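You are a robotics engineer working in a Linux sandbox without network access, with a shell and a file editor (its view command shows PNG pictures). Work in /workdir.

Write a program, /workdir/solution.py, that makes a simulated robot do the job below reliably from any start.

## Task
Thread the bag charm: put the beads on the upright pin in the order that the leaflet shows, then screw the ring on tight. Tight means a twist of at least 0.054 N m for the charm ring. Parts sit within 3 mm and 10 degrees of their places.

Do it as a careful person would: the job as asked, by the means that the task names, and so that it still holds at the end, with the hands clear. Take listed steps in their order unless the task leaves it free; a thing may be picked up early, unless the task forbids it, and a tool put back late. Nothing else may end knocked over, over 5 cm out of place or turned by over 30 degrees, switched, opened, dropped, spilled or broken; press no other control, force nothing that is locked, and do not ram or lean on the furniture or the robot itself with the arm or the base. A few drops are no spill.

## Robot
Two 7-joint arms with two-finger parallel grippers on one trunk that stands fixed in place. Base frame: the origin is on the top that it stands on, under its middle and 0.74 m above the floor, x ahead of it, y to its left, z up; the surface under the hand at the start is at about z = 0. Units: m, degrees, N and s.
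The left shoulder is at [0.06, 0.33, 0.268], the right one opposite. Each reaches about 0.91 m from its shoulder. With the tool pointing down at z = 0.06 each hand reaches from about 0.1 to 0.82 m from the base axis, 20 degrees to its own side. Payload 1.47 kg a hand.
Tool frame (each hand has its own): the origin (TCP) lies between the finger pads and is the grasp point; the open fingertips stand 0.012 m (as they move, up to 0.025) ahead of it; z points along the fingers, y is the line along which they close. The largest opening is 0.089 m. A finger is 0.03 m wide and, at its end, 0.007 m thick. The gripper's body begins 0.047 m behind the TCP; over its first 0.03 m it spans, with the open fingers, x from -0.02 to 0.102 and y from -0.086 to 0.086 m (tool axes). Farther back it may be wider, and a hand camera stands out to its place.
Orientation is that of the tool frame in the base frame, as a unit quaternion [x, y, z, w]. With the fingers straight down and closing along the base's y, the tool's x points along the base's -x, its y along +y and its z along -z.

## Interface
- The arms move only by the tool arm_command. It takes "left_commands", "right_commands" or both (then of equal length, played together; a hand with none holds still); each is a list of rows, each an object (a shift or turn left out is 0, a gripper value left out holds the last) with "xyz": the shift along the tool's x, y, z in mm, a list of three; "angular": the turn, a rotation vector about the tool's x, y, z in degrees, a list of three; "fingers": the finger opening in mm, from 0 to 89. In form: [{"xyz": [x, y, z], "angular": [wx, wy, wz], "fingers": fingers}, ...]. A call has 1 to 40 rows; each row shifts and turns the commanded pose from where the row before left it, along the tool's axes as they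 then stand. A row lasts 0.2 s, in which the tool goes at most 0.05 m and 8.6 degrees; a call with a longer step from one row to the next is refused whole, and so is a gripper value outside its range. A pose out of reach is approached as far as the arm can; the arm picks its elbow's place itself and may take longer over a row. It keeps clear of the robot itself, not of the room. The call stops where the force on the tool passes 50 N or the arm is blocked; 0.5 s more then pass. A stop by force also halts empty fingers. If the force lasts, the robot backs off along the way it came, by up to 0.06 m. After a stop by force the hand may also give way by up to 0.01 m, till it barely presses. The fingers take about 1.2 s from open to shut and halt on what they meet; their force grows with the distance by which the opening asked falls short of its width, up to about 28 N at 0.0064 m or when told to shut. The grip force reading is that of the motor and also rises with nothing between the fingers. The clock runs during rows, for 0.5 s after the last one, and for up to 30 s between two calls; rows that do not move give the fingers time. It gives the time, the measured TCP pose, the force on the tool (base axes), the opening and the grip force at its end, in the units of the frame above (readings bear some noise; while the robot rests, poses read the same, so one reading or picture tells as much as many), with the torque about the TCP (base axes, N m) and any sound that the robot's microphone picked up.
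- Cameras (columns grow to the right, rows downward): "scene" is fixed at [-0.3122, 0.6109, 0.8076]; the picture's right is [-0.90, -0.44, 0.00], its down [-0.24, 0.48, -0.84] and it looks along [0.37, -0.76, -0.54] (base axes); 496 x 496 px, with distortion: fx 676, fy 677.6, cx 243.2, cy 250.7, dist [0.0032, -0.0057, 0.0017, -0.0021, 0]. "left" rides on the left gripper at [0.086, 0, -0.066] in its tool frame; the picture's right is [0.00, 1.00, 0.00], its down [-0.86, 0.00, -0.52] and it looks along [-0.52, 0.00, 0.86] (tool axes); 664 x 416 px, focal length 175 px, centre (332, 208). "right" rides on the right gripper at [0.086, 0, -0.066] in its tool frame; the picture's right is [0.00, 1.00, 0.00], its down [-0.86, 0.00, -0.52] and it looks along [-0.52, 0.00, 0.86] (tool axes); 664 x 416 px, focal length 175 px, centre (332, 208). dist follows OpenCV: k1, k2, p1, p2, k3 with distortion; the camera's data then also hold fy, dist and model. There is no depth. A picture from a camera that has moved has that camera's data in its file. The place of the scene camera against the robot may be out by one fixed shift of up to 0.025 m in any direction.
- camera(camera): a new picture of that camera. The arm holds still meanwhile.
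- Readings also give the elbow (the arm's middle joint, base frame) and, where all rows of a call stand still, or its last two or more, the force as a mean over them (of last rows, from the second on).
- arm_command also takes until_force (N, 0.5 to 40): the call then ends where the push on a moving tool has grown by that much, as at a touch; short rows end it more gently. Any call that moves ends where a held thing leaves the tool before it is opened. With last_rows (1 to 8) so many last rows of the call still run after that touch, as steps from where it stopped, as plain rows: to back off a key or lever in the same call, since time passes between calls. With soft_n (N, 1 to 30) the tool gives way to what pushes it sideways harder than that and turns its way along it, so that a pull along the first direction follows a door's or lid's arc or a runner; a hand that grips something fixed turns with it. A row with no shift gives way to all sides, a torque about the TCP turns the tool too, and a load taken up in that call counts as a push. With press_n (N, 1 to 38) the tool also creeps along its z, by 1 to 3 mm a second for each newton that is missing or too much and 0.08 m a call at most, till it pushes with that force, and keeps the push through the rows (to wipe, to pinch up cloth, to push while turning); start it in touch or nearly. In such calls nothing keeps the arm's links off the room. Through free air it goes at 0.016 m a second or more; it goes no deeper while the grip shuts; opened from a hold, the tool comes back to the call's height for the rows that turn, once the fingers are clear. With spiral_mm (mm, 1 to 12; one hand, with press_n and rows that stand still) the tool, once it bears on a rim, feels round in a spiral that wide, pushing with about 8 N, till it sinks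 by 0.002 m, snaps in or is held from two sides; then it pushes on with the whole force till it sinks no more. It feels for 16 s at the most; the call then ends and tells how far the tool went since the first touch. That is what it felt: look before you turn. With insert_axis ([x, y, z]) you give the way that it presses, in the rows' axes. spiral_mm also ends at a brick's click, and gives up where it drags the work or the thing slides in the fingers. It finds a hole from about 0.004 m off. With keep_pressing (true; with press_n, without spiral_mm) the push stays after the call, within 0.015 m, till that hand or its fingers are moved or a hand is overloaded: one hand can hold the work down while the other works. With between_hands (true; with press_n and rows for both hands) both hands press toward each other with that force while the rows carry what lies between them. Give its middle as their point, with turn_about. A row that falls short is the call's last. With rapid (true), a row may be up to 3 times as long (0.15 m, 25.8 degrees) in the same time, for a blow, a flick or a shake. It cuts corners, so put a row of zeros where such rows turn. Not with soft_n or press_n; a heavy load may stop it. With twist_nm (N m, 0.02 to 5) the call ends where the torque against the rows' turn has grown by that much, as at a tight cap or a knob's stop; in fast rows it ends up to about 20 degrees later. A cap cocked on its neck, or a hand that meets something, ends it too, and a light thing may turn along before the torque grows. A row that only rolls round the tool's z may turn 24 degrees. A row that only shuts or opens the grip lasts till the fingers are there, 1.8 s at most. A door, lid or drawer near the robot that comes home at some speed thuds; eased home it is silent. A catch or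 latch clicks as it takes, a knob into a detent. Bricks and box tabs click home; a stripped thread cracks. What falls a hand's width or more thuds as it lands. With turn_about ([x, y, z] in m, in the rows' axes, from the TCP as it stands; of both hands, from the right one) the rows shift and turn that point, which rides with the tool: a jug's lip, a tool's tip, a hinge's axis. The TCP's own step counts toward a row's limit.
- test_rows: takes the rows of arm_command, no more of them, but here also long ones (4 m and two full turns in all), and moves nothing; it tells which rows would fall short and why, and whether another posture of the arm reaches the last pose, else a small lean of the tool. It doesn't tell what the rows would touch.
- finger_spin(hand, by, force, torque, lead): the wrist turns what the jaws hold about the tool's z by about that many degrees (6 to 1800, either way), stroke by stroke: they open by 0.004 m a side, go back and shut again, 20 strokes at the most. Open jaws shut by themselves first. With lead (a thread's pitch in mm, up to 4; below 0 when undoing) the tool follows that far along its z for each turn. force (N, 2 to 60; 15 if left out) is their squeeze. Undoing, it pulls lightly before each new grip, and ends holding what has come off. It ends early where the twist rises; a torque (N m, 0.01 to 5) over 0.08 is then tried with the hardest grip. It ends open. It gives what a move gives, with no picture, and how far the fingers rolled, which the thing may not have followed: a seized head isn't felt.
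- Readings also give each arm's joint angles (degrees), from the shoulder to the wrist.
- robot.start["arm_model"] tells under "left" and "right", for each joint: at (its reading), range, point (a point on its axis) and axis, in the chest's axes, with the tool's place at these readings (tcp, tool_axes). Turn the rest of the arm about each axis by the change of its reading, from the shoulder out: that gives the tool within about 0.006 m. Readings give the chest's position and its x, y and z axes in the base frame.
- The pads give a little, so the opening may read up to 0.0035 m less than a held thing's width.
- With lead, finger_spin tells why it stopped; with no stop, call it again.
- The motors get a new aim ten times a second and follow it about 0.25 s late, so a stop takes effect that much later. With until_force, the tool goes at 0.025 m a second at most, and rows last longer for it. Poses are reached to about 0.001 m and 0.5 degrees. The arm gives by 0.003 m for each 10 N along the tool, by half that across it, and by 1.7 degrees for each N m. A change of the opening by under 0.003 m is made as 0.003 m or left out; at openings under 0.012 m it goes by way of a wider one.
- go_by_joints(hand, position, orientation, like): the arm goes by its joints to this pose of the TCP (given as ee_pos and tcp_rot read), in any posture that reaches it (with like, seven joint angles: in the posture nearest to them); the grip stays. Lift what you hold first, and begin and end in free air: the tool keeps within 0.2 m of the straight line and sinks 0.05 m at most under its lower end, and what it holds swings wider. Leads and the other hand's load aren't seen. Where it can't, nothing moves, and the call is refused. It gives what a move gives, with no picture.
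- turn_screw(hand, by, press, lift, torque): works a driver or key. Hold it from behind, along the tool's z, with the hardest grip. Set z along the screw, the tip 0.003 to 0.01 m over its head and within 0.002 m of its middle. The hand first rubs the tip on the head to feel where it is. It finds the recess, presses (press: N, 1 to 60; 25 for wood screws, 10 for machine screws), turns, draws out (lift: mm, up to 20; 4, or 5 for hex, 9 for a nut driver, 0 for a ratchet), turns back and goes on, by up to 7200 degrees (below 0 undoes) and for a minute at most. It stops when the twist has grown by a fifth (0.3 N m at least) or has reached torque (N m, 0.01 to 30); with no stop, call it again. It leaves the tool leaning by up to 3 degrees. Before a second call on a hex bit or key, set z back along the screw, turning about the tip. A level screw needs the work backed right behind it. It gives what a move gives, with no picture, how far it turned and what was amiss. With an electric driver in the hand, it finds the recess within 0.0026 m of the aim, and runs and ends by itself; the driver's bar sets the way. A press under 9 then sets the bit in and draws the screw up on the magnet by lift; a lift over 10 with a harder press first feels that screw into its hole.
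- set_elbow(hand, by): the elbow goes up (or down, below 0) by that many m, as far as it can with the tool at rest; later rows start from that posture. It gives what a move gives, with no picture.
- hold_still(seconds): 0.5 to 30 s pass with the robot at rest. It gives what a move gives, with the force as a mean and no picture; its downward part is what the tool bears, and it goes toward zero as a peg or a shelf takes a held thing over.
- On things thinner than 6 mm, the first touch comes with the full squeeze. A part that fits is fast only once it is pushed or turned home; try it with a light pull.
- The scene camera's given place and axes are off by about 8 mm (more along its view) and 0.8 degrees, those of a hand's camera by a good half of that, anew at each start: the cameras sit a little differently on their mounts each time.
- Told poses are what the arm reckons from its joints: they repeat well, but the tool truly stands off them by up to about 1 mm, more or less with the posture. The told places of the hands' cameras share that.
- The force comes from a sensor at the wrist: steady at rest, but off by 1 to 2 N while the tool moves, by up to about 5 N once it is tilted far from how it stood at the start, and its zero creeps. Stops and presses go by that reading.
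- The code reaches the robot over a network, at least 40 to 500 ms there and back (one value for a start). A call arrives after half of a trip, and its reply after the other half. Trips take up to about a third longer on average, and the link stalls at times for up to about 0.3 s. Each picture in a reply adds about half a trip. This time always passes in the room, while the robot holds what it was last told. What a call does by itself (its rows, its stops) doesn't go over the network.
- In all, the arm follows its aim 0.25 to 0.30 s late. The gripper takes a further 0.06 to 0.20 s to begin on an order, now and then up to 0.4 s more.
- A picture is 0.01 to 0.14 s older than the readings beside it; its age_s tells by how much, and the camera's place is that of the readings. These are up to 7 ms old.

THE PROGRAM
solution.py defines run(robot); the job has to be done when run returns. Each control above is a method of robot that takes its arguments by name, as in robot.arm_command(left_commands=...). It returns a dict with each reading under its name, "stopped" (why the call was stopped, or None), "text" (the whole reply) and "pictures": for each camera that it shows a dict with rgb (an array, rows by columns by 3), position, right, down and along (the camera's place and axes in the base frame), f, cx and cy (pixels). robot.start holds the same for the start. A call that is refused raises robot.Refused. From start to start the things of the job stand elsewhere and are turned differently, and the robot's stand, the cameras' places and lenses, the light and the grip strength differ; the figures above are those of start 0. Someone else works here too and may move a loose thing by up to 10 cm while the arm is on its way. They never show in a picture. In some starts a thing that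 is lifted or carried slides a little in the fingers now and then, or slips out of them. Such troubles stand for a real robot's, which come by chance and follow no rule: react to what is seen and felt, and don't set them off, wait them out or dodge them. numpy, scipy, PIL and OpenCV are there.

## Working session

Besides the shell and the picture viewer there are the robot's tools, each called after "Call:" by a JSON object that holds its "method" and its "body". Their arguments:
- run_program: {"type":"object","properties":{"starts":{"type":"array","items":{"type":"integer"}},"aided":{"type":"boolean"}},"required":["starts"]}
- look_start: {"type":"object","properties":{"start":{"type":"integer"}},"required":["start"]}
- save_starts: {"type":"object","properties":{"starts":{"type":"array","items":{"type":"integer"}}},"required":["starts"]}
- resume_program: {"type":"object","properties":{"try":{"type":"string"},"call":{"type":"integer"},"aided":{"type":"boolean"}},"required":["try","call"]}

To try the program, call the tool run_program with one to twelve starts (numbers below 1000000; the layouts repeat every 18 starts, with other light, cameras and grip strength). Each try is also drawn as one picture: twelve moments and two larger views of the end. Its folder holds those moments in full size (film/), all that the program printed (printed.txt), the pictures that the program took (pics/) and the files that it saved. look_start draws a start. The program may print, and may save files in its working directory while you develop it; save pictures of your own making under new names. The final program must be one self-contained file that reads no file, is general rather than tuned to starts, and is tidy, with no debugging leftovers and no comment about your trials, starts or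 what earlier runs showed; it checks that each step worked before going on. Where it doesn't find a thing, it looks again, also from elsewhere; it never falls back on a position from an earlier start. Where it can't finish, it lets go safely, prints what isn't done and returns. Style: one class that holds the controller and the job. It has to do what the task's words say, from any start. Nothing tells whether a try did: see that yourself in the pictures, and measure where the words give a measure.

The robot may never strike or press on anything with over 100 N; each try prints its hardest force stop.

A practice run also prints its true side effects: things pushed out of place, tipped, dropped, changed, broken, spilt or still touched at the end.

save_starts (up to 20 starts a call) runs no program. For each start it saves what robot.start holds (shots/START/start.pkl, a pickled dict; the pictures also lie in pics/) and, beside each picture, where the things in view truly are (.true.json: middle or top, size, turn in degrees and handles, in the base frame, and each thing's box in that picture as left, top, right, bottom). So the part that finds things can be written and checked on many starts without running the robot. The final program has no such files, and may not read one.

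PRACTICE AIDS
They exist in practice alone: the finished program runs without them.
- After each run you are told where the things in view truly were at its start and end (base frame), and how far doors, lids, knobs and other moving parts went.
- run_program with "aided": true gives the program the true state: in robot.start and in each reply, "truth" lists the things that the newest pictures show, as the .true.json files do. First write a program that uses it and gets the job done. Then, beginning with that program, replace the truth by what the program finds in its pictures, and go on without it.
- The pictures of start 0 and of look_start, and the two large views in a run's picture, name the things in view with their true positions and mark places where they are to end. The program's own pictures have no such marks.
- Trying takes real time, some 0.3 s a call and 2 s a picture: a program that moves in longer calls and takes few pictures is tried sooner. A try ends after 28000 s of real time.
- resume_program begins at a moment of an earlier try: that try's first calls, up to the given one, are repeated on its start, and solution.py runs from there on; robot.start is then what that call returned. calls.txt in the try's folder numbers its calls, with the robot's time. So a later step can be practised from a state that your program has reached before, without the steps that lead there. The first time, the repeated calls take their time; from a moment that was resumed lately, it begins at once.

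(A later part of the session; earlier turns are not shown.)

```bash
cd /workdir && ls && wc -l src/*.py && cat src/a_head.py src/b_plan.py
```

```text
dev
pics
runs
shots
solution.py
src
start0
summ.py
  116 src/a_head.py
  389 src/b_plan.py
  457 src/c_see.py
  668 src/d_job.py
    8 src/z_run.py
 1638 total
"""Thread the bag charm: beads onto the pin in the leaflet's order, then screw the ring on.

Parts are taken with the hand leaning by 45 degrees, between the lowest corners of the
fingertips (the "toe"). The hand's camera then looks straight down on what is held, and
the hand can follow a bead all the way down the pin. Lengths are in m, angles in degrees.
"""
import contextlib
import itertools

import cv2
import numpy as np
from scipy import ndimage, optimize
from scipy.spatial import cKDTree
from scipy.spatial.transform import Rotation

HANDS = ("left", "right")
OTHER = {"left": "right", "right": "left"}
UP = np.array([0.0, 0.0, 1.0])

# The hand.
LEAN = 45.0
TOE = np.array([-0.015, 0.0, 0.0245])
TOE_LIFT = 0.001
NARROW, OPENING, WIDEST = 0.021, 0.026, 0.088
LEANS = np.array([-32, -26, -20, -12, -6, 0, 10, 20, 32, LEAN, 53, 60, 66])
TRAVEL_Z, SURVEY_Z = 0.19, 0.32

# The arm as balls (link, x, y, z from the shoulder, radius) in its folded posture.
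FOLDED = np.array([0, 0, 0, 180, 0, 0, 0.0])
ARM_BALLS = np.array([
    (1, -0.01, 0.09, 0.0, 0.052), (1, -0.01, 0.07, 0.06, 0.052), (1, -0.01, 0.03, 0.12, 0.052),
    (2, 0.0, 0.0, 0.18, 0.05), (2, 0.02, 0.0, 0.24, 0.05), (2, 0.052, 0.0, 0.293, 0.058),
    (3, 0.052, -0.06, 0.293, 0.05), (3, 0.09, -0.055, 0.24, 0.05), (3, 0.12, -0.02, 0.17, 0.05),
    (4, 0.13, 0.0, 0.1, 0.045), (4, 0.13, 0.045, 0.03, 0.045), (4, 0.13, 0.05, -0.05, 0.045),
    (5, 0.13, -0.005, -0.05, 0.048), (5, 0.206, 0.0, -0.04, 0.046), (5, 0.206, 0.0, -0.1, 0.042)])
PEDESTAL_BALLS = 5

# An arm's pedestal as upright cylinders (ahead of the shoulder, radius, bottom, top).
FLANGE = [(0.0, 0.063, -1, 0.012)]
HOUSING = [(0.017, 0.06, 0.038, 0.1), (-0.023, 0.0635, 0.038, 0.1)]
COLUMN = [(0.0, 0.05, 0.1, 0.2), (0.0, 0.053, 0.2, 0.33)]

# The robot refuses to move nearer than this to its own body, the flanges apart.
BODY_MARGIN = 0.0115

# The parts: width and height.
SIZE = {"gold": (0.014, 0.008), "ring": (0.014, 0.033), "pink": (0.013, 0.013),
        "yellow": (0.013, 0.013), "teal": (0.016, 0.014), "white": (0.016, 0.014),
        "purple": (0.016, 0.014), "red": (0.016, 0.014), "black": (0.016, 0.014)}
HOLE = 0.0045
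HUES = {"red": 357, "gold": 41, "yellow": 52, "teal": 186, "purple": 266, "pink": 335}
SQUARE = ("pink", "yellow")
ROUND = ("teal", "white", "purple", "red", "black")
LOOP_Z, LOOP_OPENING, LOOP_GRIP = 0.156, 0.034, np.array([0.0, 0.0, 0.0185])
LOOP_WIDTH, LOOP_WIRE, LOOP_FROM_NUT = 0.0213, 0.0036, 0.0165
FIRST_TURN = 35.0
SNUG, TIGHT = 0.04, 0.1

# The station, about the pin: x along the mats, y towards the leaflet.
MAT_TOP, BLOCK_TOP, COLLAR_TOP, PIN_TOP = 0.006, 0.03, 0.033, 0.14
BLOCK = (0.0, 0.0, 0.032, 0.023)
MATS = ((-0.125, -0.02, 0.045, 0.07), (0.125, -0.02, 0.045, 0.07))
PEGS = np.array([(x + dx, y + dy, MAT_TOP + 0.004) for x, y, _, _ in MATS
                 for dx in (-0.025, 0.025) for dy in (-0.05, 0.0, 0.05)])
BENCH = (-0.05, 0.1, 0.45, 0.35)
OTHER_LEAFLETS, BACK_LIMIT = np.array([(-0.96, 0.19, 0.0), (0.89, 0.19, 0.0)]), 0.44

# The leaflet's face, from the middle of its lower edge: its size and the lines between its panels.
LEAFLET_TOP, LEAFLET_WIDTH, LEAFLET_SLOPE = 0.265, 0.43, 60.0
COLUMNS = np.linspace(-0.202, 0.202, 5)
ROWS = np.linspace(0.2725, 0.012, 4)
BEAD_PANELS = range(1, 9)

# Parts are sought on a level this far over their feet; fine strips are sampled in these steps.
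MAP_LIFT, STRIP_STEP = 0.007, 0.0002
GLARE = 200

# An upright bead's hole is sure to show within the first range, and a tilt can be told within the second.
CLOSE_RANGE, FAIR_RANGE = 0.22, 0.3

# What it adds to a route's cost if a part has to be set down elsewhere first.
DETOUR = 6.0

# A part that cannot be taken where it lies is pushed this far.
PUSH = 0.06


class CharmThreader:
    """The controller and the job."""

    def __init__(self, robot):
        self.robot = robot
        self.now = dict(robot.start)
        self.random = np.random.default_rng(0)
        self.arm, self.mount = {}, {}
        for hand in HANDS:
            self.load_arm(hand)
            self.calibrate(hand)
        self.hand = HANDS[0]
        self.held = None
        self.threaders = HANDS
        self.refused = {hand: [] for hand in HANDS}
        self.station = None
        self.leaflet = None
        self.needed = []
        self.parts = []
        self.waiting = []
        self.lookouts = []
        self.lost_at = None
        self.unseen = []
        self.stack_top = COLLAR_TOP

    @property
    def pin(self):
        """The pin's tip, in the middle of its play."""
        return np.r_[self.station[:2], PIN_TOP]

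    # ------------------------------------------------------------------ geometry

    @staticmethod
    def level(heading):
        """The level unit vector with this heading."""
        turn = np.radians(heading)
        return np.stack([np.cos(turn), np.sin(turn), 0 * turn], -1)

    @staticmethod
    def bearing(vector):
        return np.degrees(np.arctan2(vector[..., 1], vector[..., 0]))

    @staticmethod
    def wrap(angle, period=360.0):
        return (angle + period / 2) % period - period / 2

    def stance(self, point, heading, lean=LEAN, held=TOE):
        """The tool pose that has the tool's point `held` at `point`, leaning towards `heading`."""
        ahead, c, s = self.level(heading), np.cos(np.radians(lean)), np.sin(np.radians(lean))
        x, z = c * ahead + s * UP, s * ahead - c * UP
        axes = np.column_stack([x, np.cross(z, x), z])
        return point - axes @ held, axes

    @staticmethod
    def finger_reach(opening):
        """How far the fingertips stand ahead of the TCP; they swing on 55 mm links."""
        return np.sqrt(0.055 ** 2 - (opening / 2 - 0.009) ** 2) - 0.0305

    # ------------------------------------------------------------------ kinematics

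    def load_arm(self, hand):
        """Restate the robot's arm model for the folded posture."""
        model, chest = self.robot.start["arm_model"][hand], np.array(self.now["chest position"])
        axes = np.array(model["axis"])
        arm = self.arm[hand] = {
            "at": np.array(model["at"]), "range": np.array(model["range"]),
            "point": np.array(model["point"]) + chest,
            "axis": axes / np.linalg.norm(axes, axis=1, keepdims=True),
            "tcp": np.array(model["tcp"]) + chest, "tool": np.array(model["tool_axes"]).T}
        folded = self.forward(hand, FOLDED[None])
        arm.update({key: folded[key][0] for key in ("point", "axis", "tcp", "tool")}, at=FOLDED)

    def forward(self, hand, joints):
        """Joint places and axes, link turns and the tool pose, for each row of joint angles."""
        arm, count = self.arm[hand], len(joints)
        turn, shift = np.tile(np.eye(3), (count, 1, 1)), np.zeros((count, 3))
        points, axes, turns = [], [], []
        for point, axis, angle in zip(arm["point"], arm["axis"], np.radians(joints - arm["at"]).T):
            points.append(turn @ point + shift)
            axes.append(turn @ axis)
            cross, angle = np.cross(np.eye(3), axis), angle[:, None, None]
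            turn = turn @ (np.eye(3) + np.sin(angle) * cross + (1 - np.cos(angle)) * (cross @ cross))
            shift = points[-1] - turn @ point
            turns.append(turn)
        return {"point": np.stack(points, 1), "axis": np.stack(axes, 1), "turn": np.stack(turns, 1),
                "tcp": turn @ arm["tcp"] + shift, "tool": turn @ arm["tool"]}

    def inverse(self, hand, joints, places, tools, steps):
        """Move each row of joint angles to its tool pose; also tells which rows got there."""
        low, high = self.arm[hand]["range"].T
        for _ in range(steps):
            state = self.forward(hand, joints)
            twist = Rotation.from_matrix(tools @ state["tool"].transpose(0, 2, 1)).as_rotvec()
            error = np.hstack([places - state["tcp"], 0.25 * twist])
            lever = state["tcp"][:, None] - state["point"]
            effect = np.concatenate([np.cross(state["axis"], lever), 0.25 * state["axis"]], 2)
            normal = effect.transpose(0, 2, 1) @ effect + 1e-4 * np.eye(6)
            step = np.degrees(effect @ np.linalg.solve(normal, error[..., None]))[..., 0]
            step /= np.maximum(1, np.abs(step).max(1, keepdims=True) / 20)
            joints = np.clip(joints + step, low, high)
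        return joints, np.linalg.norm(error, axis=1) < 0.002

    # ------------------------------------------------------------------ clearance

    def hand_balls(self, opening):
        """The hand as balls (x, y, z in the tool's axes, radius); the fingers' come last."""
        half, tip = opening / 2, self.finger_reach(opening)
        balls = [(0, 0, -0.16, 0.042), (0, 0, -0.12, 0.047), (0.065, 0, -0.1, 0.018),
                 (-0.045, 0, -0.1, 0.022), (-0.045, 0, -0.125, 0.022)]
        for side in (1, -1):
            balls += [(0.089, side * 0.008, -0.071, 0.02), (0, side * 0.03, -0.09, 0.035),
                      (0, side * (half / 2 + 0.036), -0.062, 0.021), (0, side * (half + 0.018), tip - 0.064, 0.02)]
        for side in (1, -1):
            balls += [(x, side * (half + radius), tip - back, radius)
                      for back, radius in ((0.003, 0.0038), (0.01, 0.004), (0.018, 0.0045),
                                           (0.028, 0.006), (0.04, 0.008))
                      for x in np.linspace(radius - 0.016, 0.016 - radius, 4)]
        return np.array(balls)

    def body(self, hand, joints, opening):
        """Centres and radii of the balls of arm and hand, for each row of joint angles."""
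        arm, state, balls = self.arm[hand], self.forward(hand, joints), self.hand_balls(opening)
        link = ARM_BALLS[:, 0].astype(int)
        local = ARM_BALLS[:, 1:4] + arm["point"][0] - arm["point"][link]
        links = state["point"][:, link] + np.einsum("nkij,kj->nki", state["turn"][:, link], local)
        tool = state["tcp"][:, None] + balls[:, :3] @ state["tool"].transpose(0, 2, 1)
        return np.concatenate([links, tool], 1), np.r_[ARM_BALLS[:, 4], balls[:, 3]]

    def pedestal_posts(self, shapes):
        """These shapes on both pedestals, as upright cylinders (x, y, radius, bottom, top)."""
        return np.array([(arm["point"][0, 0] + ahead, arm["point"][0, 1], *shape)
                         for ahead, *shape in shapes for arm in self.arm.values()])

    def robot_posts(self):
        """The pedestals and the mast between them."""
        mast = [(0.0, 0.0, 0.045, 0.0, 1.5), (0.0, 0.0, 0.07, 0.0, 0.1)]
        return np.vstack([self.pedestal_posts(FLANGE + HOUSING + COLUMN), mast])

    def pin_posts(self):
        return np.array([(*self.pin[:2], 0.008, 0.0, self.stack_top), (*self.pin[:2], 0.003, 0.0, PIN_TOP)])

    @staticmethod
    def middle_height(kind, tilt=0):
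        """How high over the ground a part has its middle; for the ring, that of its nut."""
        return SIZE[kind][0] / 2 if tilt else 0.005 if kind == "ring" else SIZE[kind][1] / 2

    def part_posts(self, part):
        (x, y, z), (width, height) = part["at"], SIZE[part["kind"]]
        top = z + (width if part["tilt"] else height)
        if part["kind"] != "ring":
            return np.array([(x, y, 0.0095 if part["kind"] in SQUARE else 0.0085, -1, top)])
        loop = part["at"] + LOOP_FROM_NUT * self.level(part["yaw"]) * (part["tilt"] > 0)
        return np.array([(x, y, 0.0085, -1, z + width), (*loop[:2], 0.012, -1, top)])

    def posts(self, but=None):
        """The job's things as upright cylinders. Mats, block and the part `but` only mark known ground."""
        ground = [(x, y, 0.06, -1, -1) for x, y, _ in self.placed(np.array(MATS + (BLOCK,))[:, :3], self.station)[0]]
        parts = [self.part_posts(part) - [0, 0, 0, 0, part is but] for part in self.parts if part["real"]]
        return np.vstack([self.pin_posts(), ground, *parts])

    def box_distance(self, points, box, top):
        """Distance to a box of the station; below zero inside it."""
        local = (points - self.pin) @ self.level(self.station[2] + np.array([0, 90])).T
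        out = np.concatenate([np.abs(local - box[:2]) - box[2:], points[..., 2:] - top], -1)
        return np.linalg.norm(np.maximum(out, 0), axis=-1) + np.minimum(out.max(-1), 0)

    @staticmethod
    def corner_distance(one, other):
        """Distance to a solid, from those to two of its faces that meet at a right angle."""
        return np.where((one > 0) & (other > 0), np.hypot(one, other), np.maximum(one, other))

    def post_distance(self, points, posts):
        """Distance from each point to each post, and its level part."""
        x, y, z = (points[..., i, None] for i in range(3))
        out = np.hypot(x - posts[:, 0], y - posts[:, 1]) - posts[:, 2]
        return self.corner_distance(out, np.maximum(posts[:, 3] - z, z - posts[:, 4])), out

    def leaflet_distance(self, points, frame, width=LEAFLET_WIDTH):
        """Distance to a leaflet with this frame, and to all that stands behind it."""
        slope, offsets = np.radians(LEAFLET_SLOPE), points - [frame[0], frame[1], 0]
        normal = np.cos(slope) * UP - np.sin(slope) * self.level(frame[2] + 90)
        out = np.maximum(offsets @ normal, points[..., 2] - LEAFLET_TOP)
        return self.corner_distance(out, np.abs(offsets @ self.level(frame[2])) - width / 2)

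    def room_distance(self, centres, radii, but):
        """Distance from the centres to the room. Away from the known things it counts as tall."""
        z, (robot, beside) = centres[..., 2], self.post_distance(centres, self.robot_posts())
        robot = robot.min(-1) - BODY_MARGIN * (radii > 0.01)
        if self.leaflet is None:
            return np.minimum(robot, z - LEAFLET_TOP - 0.015)
        things, out = self.post_distance(centres, self.posts(but))
        away = np.minimum(beside.min(-1), out.min(-1))
        floor = np.clip(0.7 * (away - 0.1), np.where(radii > 0.01, 0.0, -1.0), LEAFLET_TOP)
        back = self.level(self.station[2] + 90)
        others = [(x, y, self.station[2]) for x, y, _ in self.placed(OTHER_LEAFLETS, self.station)[0]]
        room = np.minimum.reduce([things.min(-1), z - floor, BACK_LIMIT - (centres - self.pin) @ back,
                                  self.box_distance(centres, BLOCK, BLOCK_TOP),
                                  self.leaflet_distance(centres, self.leaflet) - 0.002 - radii / 10,
                                  *(self.leaflet_distance(centres, frame, 1.0) for frame in others)])
        return np.minimum(robot, room + (but["leeway"] if but else 0.0) * np.where(radii > 0.01, 0.5, 1.0))

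    def gaps(self, hand, joints, opening, but=None, keep_off=None):
        """Each ball's gap to the nearest obstacle, for each row of joint angles; and the balls' radii."""
        centres, radii = self.body(hand, joints, opening)
        distance = self.room_distance(centres, radii, but)
        distance[:, :PEDESTAL_BALLS - 1] = 1.0
        far = len(ARM_BALLS) - 4
        own = np.linalg.norm(centres[:, far:, None] - centres[:, None, :PEDESTAL_BALLS], axis=3)
        distance[:, far:] = np.minimum(distance[:, far:], (own - radii[:PEDESTAL_BALLS]).min(2) - 0.02)
        if keep_off is not None:
            distance = np.minimum(distance, keep_off.query(centres)[0] - 0.05)
        return distance - radii, radii

    # ------------------------------------------------------------------ planning

    def postures(self, hand, routes):
        """Many ways to follow the routes: the route's number and the joint angles at its poses."""
        arm, seeds = self.arm[hand], max(12, 300 // len(routes))
        number = np.repeat(np.arange(len(routes)), seeds)
        places = np.array([[pose[0] for pose in route["poses"]] for route in routes])[number]
        tools = np.array([[pose[1] for pose in route["poses"]] for route in routes])[number]
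        sense = np.sign(arm["axis"][0, 2])
        outward = self.bearing(places[:, 0] - 0.25 * tools[:, 0, :, 2] - arm["point"][0])
        swivel = self.random.uniform(-110, 110, len(number))
        roll = outward - self.bearing(tools[:, 0, :, 0]) + self.random.uniform(-40, 40, len(number))
        joints = np.tile([0, 0, 0, 120, 0, 70, 0.0], (len(number), 1))
        joints[:, [0, 2, 6]] = sense * self.wrap(np.column_stack([outward + swivel, -swivel, roll]))
        joints[:, 1] = self.random.uniform(-50, 50, len(number))
        joints[::seeds] = self.now[hand + "_joint angles"]
        good, path = np.ones(len(number), bool), []
        for i in range(places.shape[1]):
            joints, there = self.inverse(hand, joints, places[:, i], tools[:, i], 8 if i else 25)
            good &= there
            path.append(joints)
        return number[good], np.stack(path, 1)[good]

    def plans(self, hand, routes, opening, but=None, keep_off=None):
        """The best ways in which this hand can get to a route and follow it, each with its cost.

        Near a joint's limit, or with elbow or wrist stretched out, the arm would swing its elbow as it likes.
        """
        number, path = self.postures(hand, routes)
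        if not len(number):
            return []
        start, (low, high) = np.array(self.now[hand + "_joint angles"]), self.arm[hand]["range"].T
        free = np.divide(*self.gaps(hand, path.reshape(-1, 7), opening, but, keep_off))
        free = free.reshape(*path.shape[:2], -1).min(1)
        slack = np.minimum(path - low, high - path)
        slack[..., 3] = np.minimum(slack[..., 3], (path[..., 3] - 25) / 2)
        slack[..., 5] = np.minimum(slack[..., 5], np.maximum(path[..., 5] * np.sign(path[:, :1, 5]), 0))
        elbow = self.forward(hand, path[:, 0])["point"][:, 3, 2] - self.arm[hand]["point"][0, 2]
        cost = (np.exp(-5 * free).sum(1) + 3 * np.exp(-slack.min(1) / 5).sum(1)
                + 30 * (0.3 - elbow) ** 2 + (path[:, 0, 2] / 200) ** 2
                + 0.002 * np.abs(np.diff(path, axis=1))[..., :6].max(2, initial=0).sum(1)
                + 0.002 * np.abs(path[:, 0] - start).max(1)
                + sum(6 * np.exp(-np.abs(path[:, 0] - joints).max(1) / 25) for joints in self.refused[hand])
                + np.array([route["cost"] for route in routes])[number])
        found, misses = [], np.zeros(len(routes))
        for i in np.argsort(cost):
            if free[i].min() > 0 and misses[number[i]] < 4 and len(found) < 3:
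                way = self.way(hand, path[i, 0], but)
                if way is None:
                    misses[number[i]] += 1
                else:
                    found.append(dict(hand=hand, route=routes[number[i]], cost=cost[i], way=way, path=path[i]))
        return found

    def way(self, hand, goal, but):
        """Joint angles from the present ones to the goal, with a clear straight way between them."""
        start = np.array(self.now[hand + "_joint angles"])
        state = self.forward(hand, np.array([(start + goal) / 2, goal]).repeat(2, axis=0))
        raised, _ = self.inverse(hand, np.array([(start + goal) / 2, goal]).repeat(2, axis=0),
                                 state["tcp"] + np.outer([0.08, 0.18] * 2, UP), state["tool"], 10)
        for way in [[start, goal]] + [[start, via, goal] for via in raised]:
            gaps, _ = self.gaps(hand, self.between(way, 2), self.now[hand + "_grip_width"], but)
            if (gaps >= np.minimum(0.02, np.minimum(gaps[0], gaps[-1]) - 0.004)).all():
                return way
        return None

    @staticmethod
    def between(way, step):
        """The way's joint angles, at most `step` degrees apart."""
        return np.vstack([way[0]] + [np.linspace(a, b, 2 + int(np.abs(b - a).max() / step))[1:]
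                                     for a, b in zip(way, way[1:])])

    def go_to(self, hands, routes, opening, but=None):
        """Bring the best-placed hand to the first pose of the best route, and return that route."""
        balls = self.hand_balls(opening)
        routes = [route for route in sorted(routes, key=lambda route: route["cost"]) if all(
            (self.room_distance(place + balls[:, :3] @ tool.T, balls[:, 3], but) > balls[:, 3]).all()
            for place, tool in route["poses"])]
        for _ in range(4):
            plans, refusals = [], sum(map(len, self.refused.values()))
            for first in range(0, len(routes), 48):
                if all(plan["cost"] > routes[first]["cost"] + 1 for plan in plans):
                    plans += [plan for hand in hands
                              for plan in self.plans(hand, routes[first:first + 48], opening, but)]
            for plan in sorted(plans, key=lambda p: p["cost"] + 0.2 * (p["hand"] != self.hand)):
                if self.make_way(plan) and self.swing(plan["hand"], plan["way"]):
                    self.hand = plan["hand"]
                    if not self.held and abs(self.reading("grip_width") - opening) > 0.003:
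                        self.fingers(opening)
                    return plan["route"]
            if refusals == sum(map(len, self.refused.values())):
                break
        return None

    def make_way(self, plan):
        """Take the idle arm out of the space that the plan sweeps, and from over the pin."""
        idle = OTHER[plan["hand"]]
        centres, radii = self.body(plan["hand"], np.vstack([self.between(plan["way"], 12), plan["path"]]), OPENING)
        over_pin = self.pin * [1, 1, 0] + np.outer(np.arange(0.15, 0.6, 0.03), UP)
        taken = cKDTree(np.vstack([centres[:, radii > 0.015].reshape(-1, 3), over_pin]))
        opening = self.now[idle + "_grip_width"]
        centres, radii = self.body(idle, np.array([self.now[idle + "_joint angles"]]), opening)
        if (taken.query(centres[0])[0] - radii).min() > 0.07:
            return True
        shoulder = self.arm[idle]["point"][0]
        heading = self.bearing(self.pose(idle)[1][:, 0])
        routes = [{"cost": 0.0, "poses": [self.stance(
            shoulder + out * self.level(np.sign(shoulder[1]) * side) + 0.06 * UP, heading + turn, lean)]}
            for out in (0.3, 0.42) for side in (-40, 0, 40, 80, 110)
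            for turn in (-40, 0, 40) for lean in (10, LEAN)]
        return any(self.swing(idle, away["way"])
                   for away in self.plans(idle, routes, opening, keep_off=taken))

    # ------------------------------------------------------------------ motion

    def pose(self, hand=None):
        hand = hand or self.hand
        return np.array(self.now[hand + "_ee_pos"]), Rotation.from_quat(self.now[hand + "_tcp_rot"]).as_matrix()

    def where(self, held=TOE):
        """Where a point of the working hand is."""
        place, tool = self.pose()
        return place + tool @ held

    def heading(self):
        return self.bearing(self.pose()[1][:, 1]) + 90

    def reading(self, name):
        return np.array(self.now[f"{self.hand}_{name}"])

    def take_in(self, reply):
        """Keep a move's readings; True unless something stopped it. A part that slips away interrupts the work."""
        self.now.update(reply)
        if self.held and not self.grips(self.held["width"]):
            raise InterruptedError("the part has slipped out of the fingers")
        return not reply["stopped"]

    def swing(self, hand, way):
        """Go by the joints, in hops short enough to stay on the way that was checked; True if the arm got there."""
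        if np.abs(way[0] - self.now[hand + "_joint angles"]).max() > 2:
            return False
        hops = self.between(way, 70)[1:]
        state = self.forward(hand, hops)
        try:
            there = all(self.take_in(self.robot.go_by_joints(
                hand=hand, position=place.tolist(), orientation=Rotation.from_matrix(tool).as_quat().tolist(),
                like=like.tolist())) for like, place, tool in zip(hops, state["tcp"], state["tool"]))
        except self.robot.Refused:
            there = False
        if not there:
            self.refused[hand].append(way[-1])
        return there

    def command(self, rows, **options):
        """Play rows with the working hand; True unless something stopped them."""
        return all(self.take_in(self.robot.arm_command(**{self.hand + "_commands": rows[first:first + 40]}, **options))
                   for first in range(0, len(rows), 40))

    def move(self, *poses, step=0.02, **options):
        """Go through the poses in straight lines; True if the hand got to the last."""
        rows, (place, tool) = [], self.pose()
        for goal, goal_tool in poses:
            shift, twist = goal - place, Rotation.from_matrix(tool.T @ goal_tool).as_rotvec()
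            count = 1 + int(max(np.linalg.norm(shift) / step, np.degrees(np.linalg.norm(twist)) / 6))
            for i in range(count):
                axes = tool @ Rotation.from_rotvec(twist * i / count).as_matrix()
                rows.append({"xyz": (1000 * shift @ axes / count).tolist(),
                             "angular": (np.degrees(twist) / count).tolist()})
            place, tool = goal, goal_tool
        return self.command(rows, **options) and np.linalg.norm(self.pose()[0] - place) < 0.003

    def shift(self, by, **options):
        place, tool = self.pose()
        return self.move((place + by, tool), **options)

    def feel_down(self, depth, step=0.001):
        """Lower the hand gently; True if it met something."""
        self.shift(-depth * UP, step=step, until_force=3)
        return bool(self.now["stopped"])

    def settle(self, place, tool, side):
        """Come onto a pose from one side, more exactly than one move does; gives the level error."""
        for _ in range(3):
            self.move((place + 0.002 * side, tool), (place, tool), step=0.0015)
            error = np.linalg.norm((self.pose()[0] - place)[:2])
            if error < 0.0005:
                break
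        return error

    def rise(self, height=TRAVEL_Z):
        if self.where()[2] < height - 0.003:
            self.shift((height - self.where()[2]) * UP)

    def fingers(self, opening):
        self.command([{"fingers": 1000 * opening}])
        return float(self.reading("grip_width"))

    def grips(self, width, exactly=False):
        """True if the fingers have halted on a thing of this width; `exactly` tells the kinds of bead apart."""
        under, over = (0.0016, 0.0004) if exactly else (0.003, 0.0012)
        return -under < self.reading("grip_width") - width < over

    def release(self, opening=OPENING):
        self.held = None
        self.fingers(opening)
```

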